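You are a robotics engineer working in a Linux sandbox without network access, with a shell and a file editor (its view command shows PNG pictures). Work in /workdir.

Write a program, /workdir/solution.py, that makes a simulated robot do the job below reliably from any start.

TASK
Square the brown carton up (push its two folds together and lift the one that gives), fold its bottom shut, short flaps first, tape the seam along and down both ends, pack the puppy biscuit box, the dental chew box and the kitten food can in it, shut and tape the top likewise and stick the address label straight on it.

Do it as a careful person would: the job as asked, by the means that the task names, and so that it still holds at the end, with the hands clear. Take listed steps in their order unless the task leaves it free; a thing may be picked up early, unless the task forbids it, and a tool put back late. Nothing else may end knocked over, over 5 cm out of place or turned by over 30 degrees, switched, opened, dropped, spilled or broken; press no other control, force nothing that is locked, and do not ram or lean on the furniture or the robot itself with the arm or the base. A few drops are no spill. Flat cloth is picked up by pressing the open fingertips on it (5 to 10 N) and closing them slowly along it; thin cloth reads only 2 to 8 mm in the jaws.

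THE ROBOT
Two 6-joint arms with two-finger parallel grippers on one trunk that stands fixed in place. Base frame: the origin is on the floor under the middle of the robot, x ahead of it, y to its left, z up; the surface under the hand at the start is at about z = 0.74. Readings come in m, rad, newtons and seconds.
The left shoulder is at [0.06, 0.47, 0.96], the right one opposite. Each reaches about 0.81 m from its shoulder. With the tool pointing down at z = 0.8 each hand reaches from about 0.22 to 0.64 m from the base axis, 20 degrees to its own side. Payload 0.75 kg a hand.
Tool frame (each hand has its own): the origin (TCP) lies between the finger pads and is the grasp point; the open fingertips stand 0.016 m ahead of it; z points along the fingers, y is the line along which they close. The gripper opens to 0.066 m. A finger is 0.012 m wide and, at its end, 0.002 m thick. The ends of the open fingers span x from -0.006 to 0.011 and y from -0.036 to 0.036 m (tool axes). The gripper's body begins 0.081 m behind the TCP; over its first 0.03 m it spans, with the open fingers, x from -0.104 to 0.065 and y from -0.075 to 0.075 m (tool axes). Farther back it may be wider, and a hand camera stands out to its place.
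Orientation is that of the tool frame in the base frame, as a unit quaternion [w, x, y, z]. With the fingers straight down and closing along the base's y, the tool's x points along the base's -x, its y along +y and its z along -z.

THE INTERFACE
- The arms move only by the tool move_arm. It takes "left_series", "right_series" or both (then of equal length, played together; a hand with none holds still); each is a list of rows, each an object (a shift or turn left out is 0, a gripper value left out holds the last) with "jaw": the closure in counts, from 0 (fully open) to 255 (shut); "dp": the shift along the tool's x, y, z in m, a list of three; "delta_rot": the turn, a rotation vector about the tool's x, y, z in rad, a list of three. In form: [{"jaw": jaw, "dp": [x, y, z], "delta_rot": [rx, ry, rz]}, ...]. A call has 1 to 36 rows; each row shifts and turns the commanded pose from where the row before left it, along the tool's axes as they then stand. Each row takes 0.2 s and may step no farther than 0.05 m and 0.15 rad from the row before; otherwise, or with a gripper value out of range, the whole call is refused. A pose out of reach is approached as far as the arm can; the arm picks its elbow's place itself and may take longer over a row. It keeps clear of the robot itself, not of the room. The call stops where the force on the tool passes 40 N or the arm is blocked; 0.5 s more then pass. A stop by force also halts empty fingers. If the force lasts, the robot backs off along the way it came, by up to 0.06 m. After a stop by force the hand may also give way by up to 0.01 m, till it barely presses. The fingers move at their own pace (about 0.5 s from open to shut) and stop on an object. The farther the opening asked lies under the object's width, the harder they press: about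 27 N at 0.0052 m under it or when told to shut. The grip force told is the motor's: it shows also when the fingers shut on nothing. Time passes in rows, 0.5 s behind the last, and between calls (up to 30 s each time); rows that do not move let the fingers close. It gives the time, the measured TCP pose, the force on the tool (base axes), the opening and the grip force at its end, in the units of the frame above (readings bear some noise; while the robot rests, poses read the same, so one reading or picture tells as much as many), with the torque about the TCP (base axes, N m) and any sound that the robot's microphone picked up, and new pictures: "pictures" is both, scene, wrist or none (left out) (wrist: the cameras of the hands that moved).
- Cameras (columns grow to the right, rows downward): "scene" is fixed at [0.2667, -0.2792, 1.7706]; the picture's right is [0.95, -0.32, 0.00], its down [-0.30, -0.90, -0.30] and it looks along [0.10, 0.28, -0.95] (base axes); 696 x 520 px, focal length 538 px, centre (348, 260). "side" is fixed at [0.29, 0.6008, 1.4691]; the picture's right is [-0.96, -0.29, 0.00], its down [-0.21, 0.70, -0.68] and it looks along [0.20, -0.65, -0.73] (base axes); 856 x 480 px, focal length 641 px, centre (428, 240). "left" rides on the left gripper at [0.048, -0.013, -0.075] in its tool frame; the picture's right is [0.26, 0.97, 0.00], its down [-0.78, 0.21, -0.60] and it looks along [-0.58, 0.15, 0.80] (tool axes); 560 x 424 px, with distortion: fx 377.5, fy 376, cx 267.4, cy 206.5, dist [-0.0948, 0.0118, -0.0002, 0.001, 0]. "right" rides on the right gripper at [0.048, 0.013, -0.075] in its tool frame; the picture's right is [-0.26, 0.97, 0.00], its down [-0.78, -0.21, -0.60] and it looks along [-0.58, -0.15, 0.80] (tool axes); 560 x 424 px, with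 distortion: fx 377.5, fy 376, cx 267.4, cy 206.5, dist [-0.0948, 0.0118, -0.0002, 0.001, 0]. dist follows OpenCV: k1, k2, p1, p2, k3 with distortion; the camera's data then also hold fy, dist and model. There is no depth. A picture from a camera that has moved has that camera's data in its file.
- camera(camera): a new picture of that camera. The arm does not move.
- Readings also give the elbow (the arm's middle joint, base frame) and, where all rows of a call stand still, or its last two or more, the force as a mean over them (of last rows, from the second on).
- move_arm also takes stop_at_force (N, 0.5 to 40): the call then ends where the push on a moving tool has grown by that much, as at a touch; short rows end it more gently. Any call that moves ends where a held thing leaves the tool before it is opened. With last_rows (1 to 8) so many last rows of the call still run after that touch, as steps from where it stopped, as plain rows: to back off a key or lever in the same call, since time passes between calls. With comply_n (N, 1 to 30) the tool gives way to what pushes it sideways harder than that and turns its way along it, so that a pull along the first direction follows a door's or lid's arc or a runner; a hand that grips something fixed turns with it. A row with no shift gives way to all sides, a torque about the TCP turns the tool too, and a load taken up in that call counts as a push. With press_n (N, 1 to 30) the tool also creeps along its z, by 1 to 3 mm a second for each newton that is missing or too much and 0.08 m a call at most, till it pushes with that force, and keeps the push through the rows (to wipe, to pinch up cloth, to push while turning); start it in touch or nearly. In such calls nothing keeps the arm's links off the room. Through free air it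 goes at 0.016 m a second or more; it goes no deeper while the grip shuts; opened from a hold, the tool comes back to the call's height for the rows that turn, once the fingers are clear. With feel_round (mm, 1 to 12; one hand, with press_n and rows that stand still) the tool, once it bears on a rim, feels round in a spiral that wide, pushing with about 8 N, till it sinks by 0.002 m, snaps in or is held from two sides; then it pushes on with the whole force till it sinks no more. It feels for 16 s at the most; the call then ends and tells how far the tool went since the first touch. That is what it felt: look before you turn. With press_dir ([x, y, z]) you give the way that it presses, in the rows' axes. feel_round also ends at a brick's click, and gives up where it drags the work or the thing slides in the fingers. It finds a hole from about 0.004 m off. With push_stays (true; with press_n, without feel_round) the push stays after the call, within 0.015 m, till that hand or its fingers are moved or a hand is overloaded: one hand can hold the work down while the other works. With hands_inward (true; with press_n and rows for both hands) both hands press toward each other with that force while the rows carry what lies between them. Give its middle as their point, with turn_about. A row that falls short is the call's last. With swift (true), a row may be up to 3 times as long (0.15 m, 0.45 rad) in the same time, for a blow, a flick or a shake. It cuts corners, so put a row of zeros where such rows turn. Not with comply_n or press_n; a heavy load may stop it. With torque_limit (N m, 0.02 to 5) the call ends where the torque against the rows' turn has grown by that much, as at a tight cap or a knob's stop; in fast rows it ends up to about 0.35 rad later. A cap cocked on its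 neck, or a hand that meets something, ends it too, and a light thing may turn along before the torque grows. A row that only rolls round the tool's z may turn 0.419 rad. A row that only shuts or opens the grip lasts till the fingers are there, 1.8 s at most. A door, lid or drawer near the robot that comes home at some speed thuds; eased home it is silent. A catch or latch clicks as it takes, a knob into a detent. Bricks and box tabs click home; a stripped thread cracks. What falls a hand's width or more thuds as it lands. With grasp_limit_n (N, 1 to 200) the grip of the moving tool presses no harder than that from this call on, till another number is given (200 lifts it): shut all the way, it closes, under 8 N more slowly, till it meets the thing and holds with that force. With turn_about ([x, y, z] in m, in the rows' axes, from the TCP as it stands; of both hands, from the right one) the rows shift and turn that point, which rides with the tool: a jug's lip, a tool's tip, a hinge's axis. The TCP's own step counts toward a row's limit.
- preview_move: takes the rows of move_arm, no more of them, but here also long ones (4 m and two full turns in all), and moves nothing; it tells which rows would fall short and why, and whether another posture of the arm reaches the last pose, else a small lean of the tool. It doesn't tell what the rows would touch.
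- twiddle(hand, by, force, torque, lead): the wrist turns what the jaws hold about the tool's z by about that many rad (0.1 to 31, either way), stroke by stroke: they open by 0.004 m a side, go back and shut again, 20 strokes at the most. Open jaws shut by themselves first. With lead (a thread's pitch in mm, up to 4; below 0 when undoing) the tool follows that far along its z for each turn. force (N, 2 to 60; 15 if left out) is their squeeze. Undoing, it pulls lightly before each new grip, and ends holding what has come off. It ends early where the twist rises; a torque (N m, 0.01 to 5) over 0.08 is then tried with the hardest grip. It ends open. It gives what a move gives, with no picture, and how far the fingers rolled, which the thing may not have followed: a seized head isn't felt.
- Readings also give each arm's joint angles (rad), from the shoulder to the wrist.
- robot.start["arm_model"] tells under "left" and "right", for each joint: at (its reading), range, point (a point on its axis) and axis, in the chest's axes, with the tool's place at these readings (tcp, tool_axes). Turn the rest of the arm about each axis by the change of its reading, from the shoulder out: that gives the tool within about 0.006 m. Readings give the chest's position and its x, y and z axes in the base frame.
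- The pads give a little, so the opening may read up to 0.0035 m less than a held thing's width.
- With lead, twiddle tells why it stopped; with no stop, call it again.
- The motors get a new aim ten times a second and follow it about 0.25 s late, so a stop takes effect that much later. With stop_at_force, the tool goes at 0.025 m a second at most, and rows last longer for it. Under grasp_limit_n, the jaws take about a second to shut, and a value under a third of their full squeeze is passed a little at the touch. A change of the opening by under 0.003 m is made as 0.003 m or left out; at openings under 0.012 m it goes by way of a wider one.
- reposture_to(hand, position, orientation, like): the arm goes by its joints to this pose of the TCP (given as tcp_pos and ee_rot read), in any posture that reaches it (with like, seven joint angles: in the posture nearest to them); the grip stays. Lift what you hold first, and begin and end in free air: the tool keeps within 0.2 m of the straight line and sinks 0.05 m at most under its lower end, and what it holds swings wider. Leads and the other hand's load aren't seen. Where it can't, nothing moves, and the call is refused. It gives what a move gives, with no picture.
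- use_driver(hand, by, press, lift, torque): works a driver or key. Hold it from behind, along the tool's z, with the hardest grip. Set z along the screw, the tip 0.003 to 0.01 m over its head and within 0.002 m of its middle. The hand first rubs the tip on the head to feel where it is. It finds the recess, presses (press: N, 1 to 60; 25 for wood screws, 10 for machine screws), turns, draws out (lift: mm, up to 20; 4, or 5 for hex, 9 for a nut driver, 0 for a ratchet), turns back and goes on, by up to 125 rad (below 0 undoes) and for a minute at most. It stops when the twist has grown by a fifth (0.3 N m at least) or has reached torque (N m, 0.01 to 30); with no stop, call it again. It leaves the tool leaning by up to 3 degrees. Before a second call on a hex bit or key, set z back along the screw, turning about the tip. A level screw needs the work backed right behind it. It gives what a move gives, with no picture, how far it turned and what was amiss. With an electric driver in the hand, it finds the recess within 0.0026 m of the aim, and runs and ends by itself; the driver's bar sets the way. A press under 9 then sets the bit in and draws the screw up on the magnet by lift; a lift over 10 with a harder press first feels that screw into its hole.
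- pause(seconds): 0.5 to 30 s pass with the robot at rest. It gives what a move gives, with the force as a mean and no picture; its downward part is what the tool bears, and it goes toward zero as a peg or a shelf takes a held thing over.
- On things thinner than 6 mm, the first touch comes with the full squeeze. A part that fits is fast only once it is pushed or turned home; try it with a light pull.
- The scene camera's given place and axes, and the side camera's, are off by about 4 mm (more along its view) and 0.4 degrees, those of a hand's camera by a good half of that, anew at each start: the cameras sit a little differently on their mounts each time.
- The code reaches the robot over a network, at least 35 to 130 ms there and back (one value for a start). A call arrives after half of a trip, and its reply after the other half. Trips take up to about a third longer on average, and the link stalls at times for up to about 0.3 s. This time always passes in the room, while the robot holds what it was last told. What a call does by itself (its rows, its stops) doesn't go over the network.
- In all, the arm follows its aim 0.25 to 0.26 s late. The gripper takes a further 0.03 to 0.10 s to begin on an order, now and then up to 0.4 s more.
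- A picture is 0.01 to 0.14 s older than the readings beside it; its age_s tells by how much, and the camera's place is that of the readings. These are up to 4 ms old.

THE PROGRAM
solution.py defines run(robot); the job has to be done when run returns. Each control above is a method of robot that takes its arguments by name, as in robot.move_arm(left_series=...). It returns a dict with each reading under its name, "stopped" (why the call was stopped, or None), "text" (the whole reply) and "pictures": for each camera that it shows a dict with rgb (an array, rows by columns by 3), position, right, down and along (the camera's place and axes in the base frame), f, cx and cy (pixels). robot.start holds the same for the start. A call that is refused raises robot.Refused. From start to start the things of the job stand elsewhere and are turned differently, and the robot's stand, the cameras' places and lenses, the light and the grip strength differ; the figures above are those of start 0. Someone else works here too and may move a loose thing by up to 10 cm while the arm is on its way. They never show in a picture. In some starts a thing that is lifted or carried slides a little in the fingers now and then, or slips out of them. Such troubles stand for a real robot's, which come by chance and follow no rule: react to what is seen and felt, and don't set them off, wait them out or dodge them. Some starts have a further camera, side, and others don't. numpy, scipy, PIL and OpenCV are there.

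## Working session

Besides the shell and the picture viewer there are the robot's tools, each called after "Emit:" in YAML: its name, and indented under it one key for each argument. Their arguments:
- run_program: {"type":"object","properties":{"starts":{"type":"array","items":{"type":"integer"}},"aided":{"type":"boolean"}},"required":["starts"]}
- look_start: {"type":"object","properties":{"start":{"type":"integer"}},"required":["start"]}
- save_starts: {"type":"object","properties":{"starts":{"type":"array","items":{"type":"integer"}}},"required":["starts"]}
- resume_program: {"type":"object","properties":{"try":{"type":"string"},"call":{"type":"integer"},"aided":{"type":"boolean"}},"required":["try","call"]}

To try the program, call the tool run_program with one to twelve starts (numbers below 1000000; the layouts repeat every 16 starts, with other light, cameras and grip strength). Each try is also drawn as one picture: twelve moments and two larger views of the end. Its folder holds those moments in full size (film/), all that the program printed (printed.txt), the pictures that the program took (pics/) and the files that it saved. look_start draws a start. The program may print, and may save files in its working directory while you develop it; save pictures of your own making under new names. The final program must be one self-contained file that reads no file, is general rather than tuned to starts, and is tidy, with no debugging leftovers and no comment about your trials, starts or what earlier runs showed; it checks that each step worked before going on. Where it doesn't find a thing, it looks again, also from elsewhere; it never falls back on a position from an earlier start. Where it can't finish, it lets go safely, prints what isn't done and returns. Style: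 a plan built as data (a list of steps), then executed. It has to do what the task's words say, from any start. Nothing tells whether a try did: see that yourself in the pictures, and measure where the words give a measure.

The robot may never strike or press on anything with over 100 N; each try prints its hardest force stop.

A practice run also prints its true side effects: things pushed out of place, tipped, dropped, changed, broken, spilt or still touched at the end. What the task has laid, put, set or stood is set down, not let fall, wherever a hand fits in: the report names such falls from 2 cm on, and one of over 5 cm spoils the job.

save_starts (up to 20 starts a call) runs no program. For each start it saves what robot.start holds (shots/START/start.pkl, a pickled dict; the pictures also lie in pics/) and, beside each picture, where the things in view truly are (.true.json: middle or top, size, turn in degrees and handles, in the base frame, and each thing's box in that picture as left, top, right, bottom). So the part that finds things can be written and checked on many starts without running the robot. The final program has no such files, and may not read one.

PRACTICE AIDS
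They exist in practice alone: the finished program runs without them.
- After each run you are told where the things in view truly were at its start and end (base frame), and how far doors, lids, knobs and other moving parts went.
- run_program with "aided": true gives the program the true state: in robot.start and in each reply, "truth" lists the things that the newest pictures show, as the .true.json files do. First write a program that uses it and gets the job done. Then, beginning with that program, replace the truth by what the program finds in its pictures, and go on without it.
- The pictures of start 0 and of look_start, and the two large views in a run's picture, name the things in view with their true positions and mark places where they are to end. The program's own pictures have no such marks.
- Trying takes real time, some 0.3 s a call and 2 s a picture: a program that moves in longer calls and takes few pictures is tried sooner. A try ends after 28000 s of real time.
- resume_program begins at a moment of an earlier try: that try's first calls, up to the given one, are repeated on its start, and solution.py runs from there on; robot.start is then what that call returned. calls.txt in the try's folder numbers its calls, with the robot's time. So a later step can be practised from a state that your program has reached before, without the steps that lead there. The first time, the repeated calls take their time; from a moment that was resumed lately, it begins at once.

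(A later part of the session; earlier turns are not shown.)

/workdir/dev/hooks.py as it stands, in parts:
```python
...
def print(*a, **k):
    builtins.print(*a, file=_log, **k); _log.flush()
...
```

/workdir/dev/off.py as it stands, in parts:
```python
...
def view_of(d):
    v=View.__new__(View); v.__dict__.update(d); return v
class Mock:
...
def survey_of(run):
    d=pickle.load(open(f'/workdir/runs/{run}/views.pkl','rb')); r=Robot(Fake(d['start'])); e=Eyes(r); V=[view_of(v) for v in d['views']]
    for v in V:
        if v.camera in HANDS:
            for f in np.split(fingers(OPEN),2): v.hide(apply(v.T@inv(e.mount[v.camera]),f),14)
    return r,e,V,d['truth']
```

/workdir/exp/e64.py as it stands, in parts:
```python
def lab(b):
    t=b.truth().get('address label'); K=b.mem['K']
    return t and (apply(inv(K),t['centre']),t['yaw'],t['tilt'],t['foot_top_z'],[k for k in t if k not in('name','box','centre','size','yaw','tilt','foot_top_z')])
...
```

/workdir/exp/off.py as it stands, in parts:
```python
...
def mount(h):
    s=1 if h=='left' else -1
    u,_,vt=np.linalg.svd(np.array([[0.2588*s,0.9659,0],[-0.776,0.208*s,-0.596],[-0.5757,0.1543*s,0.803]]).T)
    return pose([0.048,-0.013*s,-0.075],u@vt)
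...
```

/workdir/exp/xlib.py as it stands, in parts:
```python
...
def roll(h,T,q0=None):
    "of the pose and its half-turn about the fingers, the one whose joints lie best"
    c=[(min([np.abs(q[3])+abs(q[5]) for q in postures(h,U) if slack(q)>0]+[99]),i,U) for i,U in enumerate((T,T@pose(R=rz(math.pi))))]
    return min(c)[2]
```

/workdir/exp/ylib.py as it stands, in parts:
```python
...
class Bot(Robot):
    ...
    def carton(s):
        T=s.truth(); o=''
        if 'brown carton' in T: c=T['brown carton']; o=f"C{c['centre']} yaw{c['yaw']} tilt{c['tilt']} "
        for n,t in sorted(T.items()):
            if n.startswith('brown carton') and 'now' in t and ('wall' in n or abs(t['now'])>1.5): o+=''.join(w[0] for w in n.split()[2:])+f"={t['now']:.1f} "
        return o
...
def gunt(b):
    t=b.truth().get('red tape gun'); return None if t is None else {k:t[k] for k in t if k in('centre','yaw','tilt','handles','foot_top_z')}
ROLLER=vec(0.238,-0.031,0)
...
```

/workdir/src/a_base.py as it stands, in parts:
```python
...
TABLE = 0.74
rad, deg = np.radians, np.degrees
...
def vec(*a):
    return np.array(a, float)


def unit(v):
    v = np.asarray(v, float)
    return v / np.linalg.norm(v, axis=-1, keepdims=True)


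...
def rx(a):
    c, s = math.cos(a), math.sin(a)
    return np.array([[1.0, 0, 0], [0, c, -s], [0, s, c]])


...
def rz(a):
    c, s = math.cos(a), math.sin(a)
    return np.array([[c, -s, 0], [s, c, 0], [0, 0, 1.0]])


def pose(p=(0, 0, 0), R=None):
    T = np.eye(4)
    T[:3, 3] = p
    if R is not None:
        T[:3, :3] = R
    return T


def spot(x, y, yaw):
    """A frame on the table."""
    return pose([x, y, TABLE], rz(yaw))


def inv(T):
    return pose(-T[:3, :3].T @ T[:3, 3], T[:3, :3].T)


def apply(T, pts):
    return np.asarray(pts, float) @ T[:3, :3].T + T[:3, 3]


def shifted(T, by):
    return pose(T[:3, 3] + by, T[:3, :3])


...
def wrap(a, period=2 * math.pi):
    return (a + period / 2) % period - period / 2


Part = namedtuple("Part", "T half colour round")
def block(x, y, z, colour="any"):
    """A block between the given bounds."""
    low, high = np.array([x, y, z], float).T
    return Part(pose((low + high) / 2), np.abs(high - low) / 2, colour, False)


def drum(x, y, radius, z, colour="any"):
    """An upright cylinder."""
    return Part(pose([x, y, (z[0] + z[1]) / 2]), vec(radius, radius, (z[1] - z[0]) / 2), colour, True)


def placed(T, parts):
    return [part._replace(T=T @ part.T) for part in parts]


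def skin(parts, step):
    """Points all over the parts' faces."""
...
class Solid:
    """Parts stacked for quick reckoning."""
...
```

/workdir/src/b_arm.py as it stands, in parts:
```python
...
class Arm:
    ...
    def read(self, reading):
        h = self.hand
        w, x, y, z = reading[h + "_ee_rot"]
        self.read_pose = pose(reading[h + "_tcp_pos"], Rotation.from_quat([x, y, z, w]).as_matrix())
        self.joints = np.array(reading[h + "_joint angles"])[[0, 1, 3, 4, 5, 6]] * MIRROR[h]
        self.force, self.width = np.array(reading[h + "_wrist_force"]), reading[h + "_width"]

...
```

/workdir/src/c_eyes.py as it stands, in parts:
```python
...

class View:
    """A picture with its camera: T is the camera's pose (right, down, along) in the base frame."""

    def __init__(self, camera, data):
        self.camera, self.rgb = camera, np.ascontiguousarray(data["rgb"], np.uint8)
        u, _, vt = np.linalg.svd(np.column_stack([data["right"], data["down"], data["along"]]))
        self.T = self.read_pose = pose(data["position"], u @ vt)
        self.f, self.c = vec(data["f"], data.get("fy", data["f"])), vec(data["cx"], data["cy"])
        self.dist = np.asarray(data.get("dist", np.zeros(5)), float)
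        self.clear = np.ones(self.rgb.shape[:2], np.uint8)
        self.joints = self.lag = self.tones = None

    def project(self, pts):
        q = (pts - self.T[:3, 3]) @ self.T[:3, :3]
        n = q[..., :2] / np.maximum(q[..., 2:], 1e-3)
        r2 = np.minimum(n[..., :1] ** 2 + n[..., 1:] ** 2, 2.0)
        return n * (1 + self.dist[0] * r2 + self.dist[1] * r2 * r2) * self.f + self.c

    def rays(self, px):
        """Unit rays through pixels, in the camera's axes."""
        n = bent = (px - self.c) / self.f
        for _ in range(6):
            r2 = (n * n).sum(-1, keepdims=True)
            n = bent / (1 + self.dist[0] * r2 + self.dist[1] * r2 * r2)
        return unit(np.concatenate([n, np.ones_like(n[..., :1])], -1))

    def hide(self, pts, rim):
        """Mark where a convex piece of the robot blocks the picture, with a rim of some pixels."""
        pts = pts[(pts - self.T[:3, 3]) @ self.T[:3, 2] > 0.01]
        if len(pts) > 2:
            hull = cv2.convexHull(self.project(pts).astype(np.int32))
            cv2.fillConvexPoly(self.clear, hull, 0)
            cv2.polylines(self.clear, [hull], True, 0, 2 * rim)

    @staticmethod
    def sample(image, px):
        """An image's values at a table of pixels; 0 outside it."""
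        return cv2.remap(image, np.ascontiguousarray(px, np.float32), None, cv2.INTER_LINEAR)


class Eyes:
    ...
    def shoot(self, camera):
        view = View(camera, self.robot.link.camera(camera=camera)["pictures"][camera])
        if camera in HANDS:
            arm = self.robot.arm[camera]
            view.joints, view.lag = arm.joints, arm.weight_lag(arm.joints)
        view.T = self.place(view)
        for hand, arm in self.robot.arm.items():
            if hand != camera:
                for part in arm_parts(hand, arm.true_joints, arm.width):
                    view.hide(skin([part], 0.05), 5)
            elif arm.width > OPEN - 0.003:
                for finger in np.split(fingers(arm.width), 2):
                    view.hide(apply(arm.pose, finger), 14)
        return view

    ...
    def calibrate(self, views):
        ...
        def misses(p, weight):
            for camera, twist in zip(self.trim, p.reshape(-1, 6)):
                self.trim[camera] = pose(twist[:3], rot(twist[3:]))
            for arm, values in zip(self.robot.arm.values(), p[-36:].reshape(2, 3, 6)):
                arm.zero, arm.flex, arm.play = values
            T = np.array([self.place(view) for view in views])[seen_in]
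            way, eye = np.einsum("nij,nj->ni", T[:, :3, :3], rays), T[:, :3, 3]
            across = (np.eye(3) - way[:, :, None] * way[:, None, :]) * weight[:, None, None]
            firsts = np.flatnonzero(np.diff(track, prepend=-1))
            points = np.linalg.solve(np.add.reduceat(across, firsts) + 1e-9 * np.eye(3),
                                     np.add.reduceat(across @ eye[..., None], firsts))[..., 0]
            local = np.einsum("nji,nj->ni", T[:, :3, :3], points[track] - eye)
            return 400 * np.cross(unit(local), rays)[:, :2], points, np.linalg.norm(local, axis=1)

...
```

View /workdir/v/m.png

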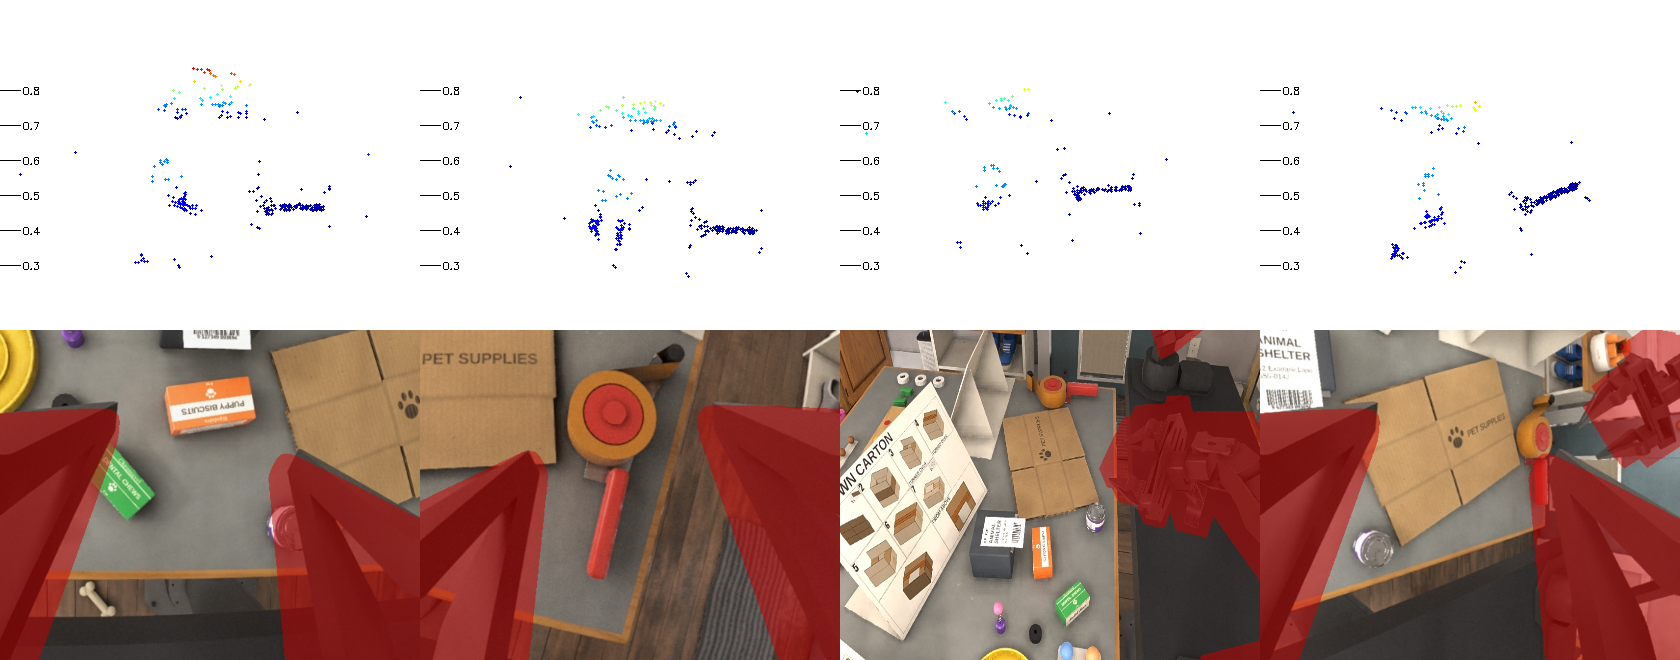

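```bash
cd /workdir; python3 - <<'E'
s=open('src/c_eyes.py').read()
s=s.replace("view.hide(apply(arm.pose, finger), 14)","view.hide(apply(arm.pose, np.vstack([finger, finger + 0.004 * X])), 12)")
s=s.replace("self.joints = self.lag = self.tones = None","self.joints, self.lag, self.maps = None, None, {}")
s=s.replace('''class View:
''','''# Bounds of log(red / green), log(green / blue) and log(brightness), each against the picture's greys.
COLOURS = {"card": ((0.10, 0.60), (0.17, 1.20), (-1.8, 9)), "orange": ((0.31, 1.20), (0.50, 9), (-1.5, 9)),
           "red": ((0.62, 9), (-0.3, 0.45), (-2, 9)), "green": ((-9, -0.22), (-9, 9), (-2, 9)),
           "purple": ((-0.1, 9), (-9, -0.25), (-2, 9)), "white": ((-0.13, 0.13), (-0.15, 0.17), (0.2, 9)),
           "grey": ((-0.10, 0.10), (-0.12, 0.14), (-0.6, 0.3)), "dark": ((-0.2, 0.12), (-0.3, 0.15), (-9, -0.3)),
           "any": ((-9, 9), (-9, 9), (-9, 9))}


class View:
''')
s=s.replace('''    @staticmethod
    def sample(image, px):
        """An image's values at a table of pixels; 0 outside it."""
        return cv2.remap(image, np.ascontiguousarray(px, np.float32), None, cv2.INTER_LINEAR)
''','''    def shows(self, colour, px):
        """How well a table of pixels shows a colour, or one of several joined by +, from 0 to 1."""
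        if colour not in self.maps:
            r, g, b = np.log(cv2.blur(self.rgb, (3, 3)) + np.float32(8)).transpose(2, 0, 1)
            tones = np.stack([r - g, g - b, np.maximum(r, g)])
            some = tones[:, ::4, ::4][:, (self.clear[::4, ::4] > 0) & (g[::4, ::4] > math.log(70))]
            some = some[:, (np.abs(some[0]) < 0.12) & (np.abs(some[1] - 0.04) < 0.15)]
            tones -= (np.median(some, axis=1) if some.shape[1] > 200 else vec(0, 0.04, 5))[:, None, None]
            inside = [np.minimum.reduce([np.minimum(tone - low, high - tone) for tone, (low, high) in
                                         zip(tones, COLOURS[name])]) for name in colour.split("+")]
            self.maps[colour] = (255 * np.clip(0.5 + np.max(inside, axis=0) / 0.08, 0, 1)).astype(np.uint8)
        return sample(self.maps[colour], px) / np.float32(255)


def sample(image, px):
    """An image's values at a table of pixels; 0 outside it."""
    return cv2.remap(image, np.ascontiguousarray(px, np.float32), None, cv2.INTER_LINEAR)
''')
open('src/c_eyes.py','w').write(s)
s=open('dev/off.py').read()
s=s.replace("v.__dict__.update(d); return v","v.__dict__.update(d); v.maps={}; return v").replace("v.hide(apply(v.T@inv(e.mount[v.camera]),f),14)","v.hide(apply(v.T@inv(e.mount[v.camera]),np.vstack([f,f+0.004*X])),12)")
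s+='''
def draw(v,parts,box=None,size=(420,320),others=()):
    im=v.rgb[...,::-1].copy(); S=Solid(parts); k,p,d=outline(S,v.T[:3,3]); P=np.einsum('nij,nj->ni',S.T[k,:3,:3],p)+S.T[k,:3,3]
    e=v.T[:3,3]; ok=Solid(parts+list(others)).entries(e,unit(P-e)).min(0)>np.linalg.norm(P-e,axis=1)-0.0006; px=v.project(P[ok])
    lo,hi=px.min(0)-20,px.max(0)+20; lo=np.maximum(lo,0); hi=np.minimum(hi,im.shape[1::-1]); s=min(np.array(size)/np.maximum(hi-lo,30))
    im=cv2.warpAffine(im,np.array([[s,0,-lo[0]*s],[0,s,-lo[1]*s]]),size)
    for q in (px-lo)*s: cv2.circle(im,(int(round(q[0])),int(round(q[1]))),1,(255,255,0),-1)
    return im
def sheet(ims,cols,f='/workdir/v/m.png'):
    ims=list(ims); ims+=[ims[0]*0]*(-len(ims)%cols); cv2.imwrite(f,np.vstack([np.hstack(ims[i:i+cols]) for i in range(0,len(ims),cols)]))
'''
open('dev/off.py','w').write(s)
E
cat > src/d_things.py <<'E'


# ---------------------------------------------------------------- the things and how they are found

LONG, WIDE, HIGH, FLAP, BOARD = 0.24, 0.17, 0.101, 0.086, 0.004
SHORT_HINGE, LONG_HINGE = 0.047, 0.051
TAPE_WIDTH, TAPE_TAIL = 0.048, 0.045
ROLLER, ROLLER_RADIUS = vec(0.238, -0.031, 0), 0.0125
LABEL_LENGTH, LABEL_WIDTH, FEEDER_HEIGHT = 0.114, 0.076, 0.075
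CHANCE = 0.2


class Thing:
    """A rigid thing that stands at the state x, y, yaw. It looks the same after each period of yaw."""

    def __init__(self, name, parts, period, sure=0.4):
        self.name, self.own, self.period, self.sure = name, parts, period, sure
        self.state, self.lift, self.spread = None, 0.0, vec(0.008, 0.008, 0.1 if period else 0)

    def shape(self, state):
        return placed(shifted(spot(*state[:3]), self.lift * Z), self.own)

    def variants(self, state):
        """Other states worth a try, too far off to be reached by small changes."""
        return []

    @property
    def parts(self):
        return [] if self.state is None else self.shape(self.state)

    @property
    def frame(self):
        return spot(*self.state[:3])

    def move_to(self, T):
        self.state[:3] = T[0, 3], T[1, 3], math.atan2(T[1, 0], T[0, 0])


class Good(Thing):
    def __init__(self, name, size, colour, mass):
        (x, y, z), self.size, self.mass = vec(*size) / 2, vec(*size), mass
        if x == y:
            super().__init__(name, [drum(0, 0, x, (0, 1.3 * z), colour), drum(0, 0, x, (1.3 * z, 2 * z))], 0, 0.3)
        else:
            super().__init__(name, [block((-x, x), (-y, y), (0, 2 * z), colour)], math.pi)


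class Carton(Thing):
    """The state is x, y, yaw, the angle between its walls and the angles of the upper flaps.

    Walls and flaps are counted round from the +x end, so the even ones are the short ones.
    """

    def __init__(self):
        super().__init__("brown carton", None, 2 * math.pi)
        self.stance, self.loose, self.taped = "lying", (), False
        self.spread = vec(0.008, 0.008, 0.06, 0, 0, 0, 0, 0)

    @property
    def middle(self):
        """The height of the middle of the walls while it stands."""
        return LONG_HINGE + (FLAP if self.stance == "on flaps" else BOARD / 2)

    @property
    def top(self):
        """The height of its shut top."""
        return self.middle + LONG_HINGE + BOARD / 2

    def body(self, state):
        if self.stance != "lying":
            return shifted(spot(*state[:3]), self.middle * Z)
        return spot(*state[:3]) @ pose(R=rx(math.pi / 2)) @ pose(WIDE / 2 * rz(state[3])[:, 0] + BOARD * Y)

    def shape(self, state):
        a, b = LONG / 2 * X, WIDE / 2 * rz(state[3])[:, 0]
        lower, parts = math.pi / 2 if self.stance == "on bottom" else 0, []
        for k, (centre, along) in enumerate(((a, b), (b, -a), (-a, -b), (-b, a))):
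            half = np.linalg.norm(along)
            wall = pose(centre, rz(math.atan2(along[1], along[0]))) @ pose(-BOARD / 2 * Y)
            parts.append(Part(wall, vec(half, BOARD / 2, HIGH / 2), "card", False))
            for up, angle in ((1, state[4 + k]), (-1, lower)):
                hinge = wall @ pose(up * (LONG_HINGE if k % 2 else SHORT_HINGE) * Z, rx(-up * angle))
                parts.append(Part(hinge @ pose(up * FLAP / 2 * Z), vec(half - 0.003, BOARD / 2, FLAP / 2), "card", False))
        return placed(self.body(state), parts)

    def variants(self, state):
        return [[np.where(np.arange(8) == k, rad(angle), state) for angle in angles] for k, angles in self.loose]


def gun():
    return Thing("tape gun", placed(pose(0.029 * Z), [
        block((-0.055, 0.072), (-0.011, 0.011), (-0.014, 0.014), "red"),
        drum(0.132, 0.030, 0.054, (-0.024, 0.024), "orange"), drum(0.132, 0.030, 0.037, (-0.024, 0.026), "red"),
        drum(ROLLER[0], ROLLER[1], ROLLER_RADIUS, (-0.025, 0.025), "dark")]), 2 * math.pi, 0.35)


def label():
    x, y = LABEL_LENGTH / 2, LABEL_WIDTH / 2
    return Thing("address label", [block((-x, x), (-y, y), (FEEDER_HEIGHT, FEEDER_HEIGHT + 0.0005), "white"),
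                                   block((-0.033, 0.085), (-0.06, 0.06), (0, FEEDER_HEIGHT), "dark")], 2 * math.pi, 0.3)


def outline(solid, eye):
    """Points along the parts' edges: the part's number, and the point and the edge's direction in its frame."""
    step, found = np.clip(solid.half.max() / 12, 0.004, 0.009), []
    for k, half in enumerate(solid.half):
        edges = []
        if solid.round[k]:
            angles = np.linspace(0, 2 * math.pi, math.ceil(2 * math.pi * half[0] / step), endpoint=False)
            ring = np.column_stack([np.cos(angles), np.sin(angles), 0 * angles])
            edges += [((ring + up * Z) * half, np.cross(Z, ring)) for up in (-1, 1)]
            x, y, _ = apply(inv(solid.T[k]), eye)
            flank = math.acos(min(1, half[0] / math.hypot(x, y)))
            lines = [(2, rz(math.atan2(y, x) + side * flank)[:, 0]) for side in (-1, 1)]
        else:
            lines = [(axis, np.roll(vec(0, u, v), axis)) for axis in range(3) for u in (-1, 1) for v in (-1, 1)]
        for axis, corner in lines:
            count, way = int(2 * half[axis] / step), np.eye(3)[axis]
            marks = (2 * np.arange(count)[:, None] + 1) / max(count, 1) - 1
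            edges.append(((corner + marks * way) * half, np.tile(way, (count, 1))))
        points, ways = (np.vstack(column) for column in zip(*edges))
        found.append((np.full(len(points), k), points, ways))
    return (np.concatenate(column) for column in zip(*found))


def evidence(view, solids, others, reach):
    """For each edge point of solids[0] in sight: how much the picture looks like that edge at each pixel across it,
    and by how many pixels the edge moves across in the further solids."""
    solid, eye = solids[0], view.T[:3, 3]
    part, local, way = outline(solid, eye)
    points = np.einsum("nij,nj->ni", solid.T[part, :3, :3], local) + solid.T[part, :3, 3]
    px, far = view.project(points), np.linalg.norm(points - eye, axis=1)
    along = view.project(points + 0.001 * np.einsum("nij,nj->ni", solid.T[part, :3, :3], way)) - px
    keep = (sample(view.clear, px[None])[0] > 0) & ((points - eye) @ view.T[:3, 2] > 0.02)
    keep &= np.linalg.norm(along, axis=1) * far > 0.0003 * view.f[0]
    for blocker in [solid] + others:
        keep[keep] = blocker.entries(eye, unit(points[keep] - eye)).min(0) > far[keep] - 0.0006
    if keep.sum() < 4:
        return None
    part, local, px, along = part[keep], local[keep], px[keep], unit(along[keep])
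    across = along @ np.array([[0, 1], [-1, 0]])
    moves = [((view.project(np.einsum("nij,nj->ni", s.T[part, :3, :3], local) + s.T[part, :3, 3]) - px) * across).sum(1)
             for s in solids]
    line = px[:, None] + np.arange(-reach - 3, reach + 4)[:, None] * across[:, None]
    tone = np.log(sum(sample(view.rgb, line + shift * along[:, None]).astype(np.float32) for shift in (-1.5, 0, 1.5)) + 60)
    step = np.linalg.norm(tone[:, 4:-2] - tone[:, 2:-4], axis=2) + 1e-6
    peak = maximum_filter1d(step, 5)
    value = step ** 2 / (peak ** 2 + 0.1 ** 2)
    shown = {colour: view.shows(colour, line) for colour in set(solid.colour)}
    for side, window in ((-1, slice(0, -6)), (1, slice(6, None))):
        entries = solid.entries(eye, view.rays(px + 3 * side * across) @ view.T[:3, :3].T)
        beside = np.where(np.isfinite(entries.min(0)), solid.colour[entries.argmin(0)], "")
        for colour, shows in shown.items():
            inside, outside = beside == colour, (beside == "") & (solid.colour[part] == colour) & (colour != "any")
            value[inside] *= 0.2 + 0.8 * shows[inside, window]
            value[outside] *= 1 - 0.6 * shows[outside, window]
    clear = sample(view.clear, line) > 0
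    value[~(clear[:, :-6] & clear[:, 6:])] = CHANCE
    return value, np.array(moves).T[:, 1:]


def agreement(shape, state, views, others):
    """By how much the pictures show a shape's edges better than chance, summed, and how well on average."""
    found = [evidence(view, [Solid(shape(state))], others, 2) for view in views]
    values = np.concatenate([value.max(1) for value, _ in filter(None, found)] + [np.zeros(10)])
    return (values - 1.5 * CHANCE).sum(), values.mean()


def fit(shape, start, spread, views, others, levels=((1, 2.5), (0.4, 1.3), (0.15, 0.8))):
    """The state near the start at which the shape's edges lie best on those of the pictures."""
    state, free, random = start.copy(), np.flatnonzero(spread), np.random.default_rng(0)
    for width, blur in levels:
        solids = [Solid(shape(state + 0.02 * change)) for change in np.vstack([0 * spread, np.diag(spread)[free]])]
        reach = round(4 + 36 * width)
        found = list(filter(None, (evidence(view, solids, others, reach) for view in views)))
        if not found:
            break
        value, moves = (np.vstack(column) for column in zip(*found))
        value = gaussian_filter1d(value, blur, mode="nearest") * math.sqrt(blur) - CHANCE
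        rows = np.tile(np.arange(len(value), dtype=np.float32), (120, 1))
        moves, best, gone = (moves / 0.02).astype(np.float32), np.zeros(len(free)), (state - start)[free] / spread[free]
        for size in width * np.geomspace(1.5, 0.08, 6 + 2 * len(free)):
            tries = best + size * random.normal(size=(120, len(free))) * (random.random((120, len(free))) < 0.5)
            tries[0] = best
            score = cv2.remap(value, tries.astype(np.float32) @ moves.T + reach, rows, cv2.INTER_LINEAR).sum(1)
            best = tries[np.argmax(score - 0.5 * ((tries + gone) ** 2).sum(1))]
        state[free] += best * spread[free]
    return state


def coloured_points(parts, count):
    """Points within the coloured parts, by colour."""
    parts = [part for part in parts if part.colour not in ("any", "dark")]
    random, areas = np.random.default_rng(0), np.array([np.sort(part.half)[1:].prod() for part in parts])
    points = {}
    for k in random.choice(len(parts), count, p=areas / areas.sum()):
        local = random.uniform(-1, 1, 3) * parts[k].half * (0.7 if parts[k].round else 0.95)
        points.setdefault(str(parts[k].colour), []).append(apply(parts[k].T, local))
    return {colour: np.array(some) for colour, some in points.items()}


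def showing(views, colour, points):
    """For each row of a table of points, the share of them that the pictures show in a colour."""
    shown, seen = np.zeros((2, len(points)))
    for view in views:
        px = view.project(points)
        clear = sample(view.clear, px) * ((points - view.T[:3, 3]) @ view.T[:3, 2] > 0.02)
        shown, seen = shown + (view.shows(colour, px) * clear).sum(1), seen + clear.sum(1)
    return shown / (seen + 0.25 * points.shape[1])


def likely_states(thing, state, views, reach, turn):
    """A few states within a reach and a turn of a state, at which the pictures show the thing's colours."""
    own = coloured_points(placed(inv(spot(*state[:3])), thing.shape(state)), 60)
    places = np.array(list(itertools.product(*(np.arange(c - r, c + r, 0.012) for c, r in zip(state, reach)), [TABLE])))
    span = min(2 * turn, thing.period)
    yaws = state[2] + span * np.linspace(-0.5, 0.5, math.ceil(span / 0.3) + 1)

    def colours(where, yaw, some=None):
        return sum(len(points) * showing(views, colour.replace("+white", ""),
                                         where[:, None] + points[:some] @ rz(yaw).T) for colour, points in own.items())

    rough = np.max([colours(places, yaw, 12) for yaw in yaws[::2]], axis=0)
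    places = places[np.argsort(-rough)[:150]]
    scores, states = np.array([colours(places, yaw) for yaw in yaws]), []
    for _ in range(4):
        k, n = np.unravel_index(scores.argmax(), scores.shape)
        states.append(np.concatenate([places[n, :2], [yaws[k]], state[3:]]))
        scores[max(k - 1, 0):k + 2, np.linalg.norm(places - places[n], axis=1) < 0.02] = -1
    return states


def best_views(views, parts, count=5):
    """The pictures that show the most of some parts."""
    points = skin(parts, 0.03)

    def shown(view):
        depth = (points - view.T[:3, 3]) @ view.T[:3, 2]
        return (sample(view.clear, view.project(points)[None])[0] * (depth > 0.02) / np.maximum(depth, 0.3)).sum()

    return sorted(views, key=shown, reverse=True)[:count]


def refine(thing, state, views, others):
    """The thing's best state near a state, how strongly the pictures speak for it and how well it fits."""
    views = best_views(views, thing.shape(state))
    if thing.variants(state):
        state = fit(thing.shape, state, thing.spread, views, others, ((1, 2.5), (0.3, 1.0)))
        for k in range(len(thing.variants(state))):
            state = max([state] + thing.variants(state)[k], key=lambda s: agreement(thing.shape, s, views, others))
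    state = fit(thing.shape, state, thing.spread, views, others)
    return (state, *agreement(thing.shape, state, views, others))


def locate(thing, views, others, near=None, reach=(0.12, 0.12), turn=0.6):
    """Find a thing where it is believed to be, or else round there or round near. Returns whether it was found."""
    others = [Solid(others)] if others else []
    found = [] if near is not None else [refine(thing, thing.state, views, others)]
    if not found or found[0][2] < thing.sure + 0.12:
        states = likely_states(thing, thing.state if near is None else near, views, reach, turn)
        found += [refine(thing, state, views, others) for state in states]
    state, _, quality = max(found, key=lambda result: result[1])
    if quality >= thing.sure:
        thing.state = state
    return quality >= thing.sure


def table_edge(views):
    """How far ahead the table's grey top begins, behind its wooden rim."""
    xs = np.arange(0.17, 0.34, 0.003)
    lines = np.array([[(x, y, TABLE) for y in np.linspace(-0.45, 0.3, 60)] for x in xs])
    return xs[np.argmax(showing(views, "grey", lines + 0.006 * X) * showing(views, "card", lines - 0.005 * X))]
E
cat > dev/t1.py <<'E'
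exec(open('/workdir/dev/off.py').read())
ims=[]
for n in (1,2,4,12):
    V,T,P=pickle.load(open(f'/tmp/cal{n}.pkl','rb')); V=[view_of(v) for v in V]
    c=Carton(); G=[Good('puppy biscuit box',(0.105,0.052,0.038),'orange+white',0.1),Good('dental chew box',(0.08,0.045,0.032),'green+white',0.1),Good('kitten food can',(0.056,0.056,0.038),'purple+white',0.1)]
    jobs=[(c,vec(0.43,-0.1,rad(90),rad(178),0,0,0,0),(0.15,0.2),0.6),(gun(),vec(0.38,-0.45,0),(0.15,0.2),0.8),(label(),vec(0.55,0.12,0),(0.12,0.2),0.6)]+[(g,vec(0.42,0.12,0),(0.2,0.25),4) for g in G]
    print(n,'edge',table_edge(V))
    for th,near,reach,turn in jobs:
        t=time.time(); ok=locate(th,V,[],near,reach,turn); t=time.time()-t
        if not ok: print('  ',th.name,'NOT FOUND'); continue
        tr=T[th.name if th.name!='tape gun' else 'red tape gun']; c0=vec(*(tr['handles'][0] if 'gun' in th.name else tr['centre'])[:2]); y0=rad(tr['yaw']+(90 if 'label' in th.name else 0))
        bv=best_views(V,th.parts)
        print(f'   {th.name:18s} err',(1000*(th.state[:2]-c0)).round(1),round(deg(wrap(th.state[2]-y0,math.pi)),1),'q',np.round(agreement(th.shape,th.state,bv,[]),2),[round(agreement(th.shape,th.state,[v],[])[1],2).item() for v in bv],f'{t:.1f}s')
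        if n==2 or (n==12 and th.name[0] in 'tba'): ims+=[draw(v,th.parts,size=(350,280)) for v in bv[:2 if n==2 else 1]]
sheet(ims,4)
E
python3 dev/t1.py
```

```text
1 edge 0.27500000000000013
   brown carton       err [2.4 4.5] 0.5 q [862.83   0.69] [0.64, 0.68, 0.56, 0.7, 0.74] 1.0s
   tape gun           err [3.2 4. ] -0.4 q [612.11   0.77] [0.77, 0.78, 0.78, 0.74, 0.68] 0.8s
   address label      err [-2.9  4.8] 0.4 q [309.34   0.53] [0.61, 0.67, 0.47, 0.43, 0.25] 0.5s
   puppy biscuit box  err [0.6 5.2] 0.7 q [131.35   0.54] [0.51, 0.4, 0.69, 0.52, 0.22] 0.4s
   dental chew box    err [0.3 3.4] 1.1 q [250.33   0.86] [0.83, 0.83, 0.75, 0.62, 0.87] 0.4s
   kitten food can    err [223.2 201.2] -77.0 q [92.42  0.46] [0.4, 0.28, 0.51, 0.37, 0.53] 0.4s
2 edge 0.21800000000000005
   brown carton       err [-5.7 -2.1] -0.2 q [744.26   0.64] [0.59, 0.52, 0.52, 0.7, 0.72] 0.9s
   tape gun           err [-12.   -1.4] -2.0 q [447.5    0.72] [0.72, 0.69, 0.78, 0.63, 0.66] 0.6s
   address label      err [-5.6 -4.3] 0.0 q [607.42   0.75] [0.67, 0.75, 0.77, 0.65, 0.79] 0.5s
   puppy biscuit box NOT FOUND
   dental chew box    err [-4.6 -2.6] -0.4 q [237.42   0.75] [0.49, 0.76, 0.76, 0.76, 0.77] 0.4s
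   kitten food can    err [224.8 200.7] -72.0 q [51.1   0.39] [0.18, 0.35, 0.47, 0.46, 0.32] 0.3s
4 edge 0.27500000000000013
   brown carton       err [ 3.4 -0.2] -0.3 q [917.95   0.71] [0.69, 0.6, 0.77, 0.7, 0.72] 0.9s
   tape gun           err [-2.2 -0.4] -1.2 q [538.46   0.79] [0.87, 0.71, 0.74, 0.78, 0.76] 0.6s
   address label      err [ 2.8 -0.1] -0.2 q [433.25   0.62] [0.7, 0.69, 0.46, 0.66, 0.53] 0.4s
   puppy biscuit box  err [-1.4 -0.8] 6.7 q [68.19  0.46] [0.32, 0.51, 0.35, 0.34, 0.54] 0.4s
   dental chew box    err [ 3.5 -0.1] -0.3 q [215.38   0.8 ] [0.82, 0.79, 0.41, 0.67, 0.81] 0.4s
   kitten food can    err [ 3.4 -0.3] 85.0 q [285.     0.87] [0.84, 0.78, 0.78, 0.76, 0.86] 0.3s
12 edge 0.22100000000000006
   brown carton       err [-1.4 -2.9] -0.5 q [903.99   0.7 ] [0.61, 0.7, 0.66, 0.75, 0.71] 0.9s
   tape gun           err [-5.2 -1.2] -1.3 q [549.79   0.75] [0.77, 0.75, 0.81, 0.73, 0.61] 0.6s
   address label      err [-2.3 -3. ] 0.1 q [515.11   0.68] [0.67, 0.68, 0.67, 0.63, 0.63] 0.4s
   puppy biscuit box  err [-0.7 -1.8] -0.6 q [46.81  0.39] [0.49, 0.4, 0.29, 0.3, 0.26] 0.4s
   dental chew box    err [ 0.1 -2.8] -0.2 q [244.36   0.84] [0.76, 0.81, 0.68, 0.8, 0.79] 0.4s
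   kitten food can    err [244.7 285.2] 78.0 q [56.66  0.4 ] [0.24, 0.31, 0.34, 0.61, 0.29] 0.3s
```

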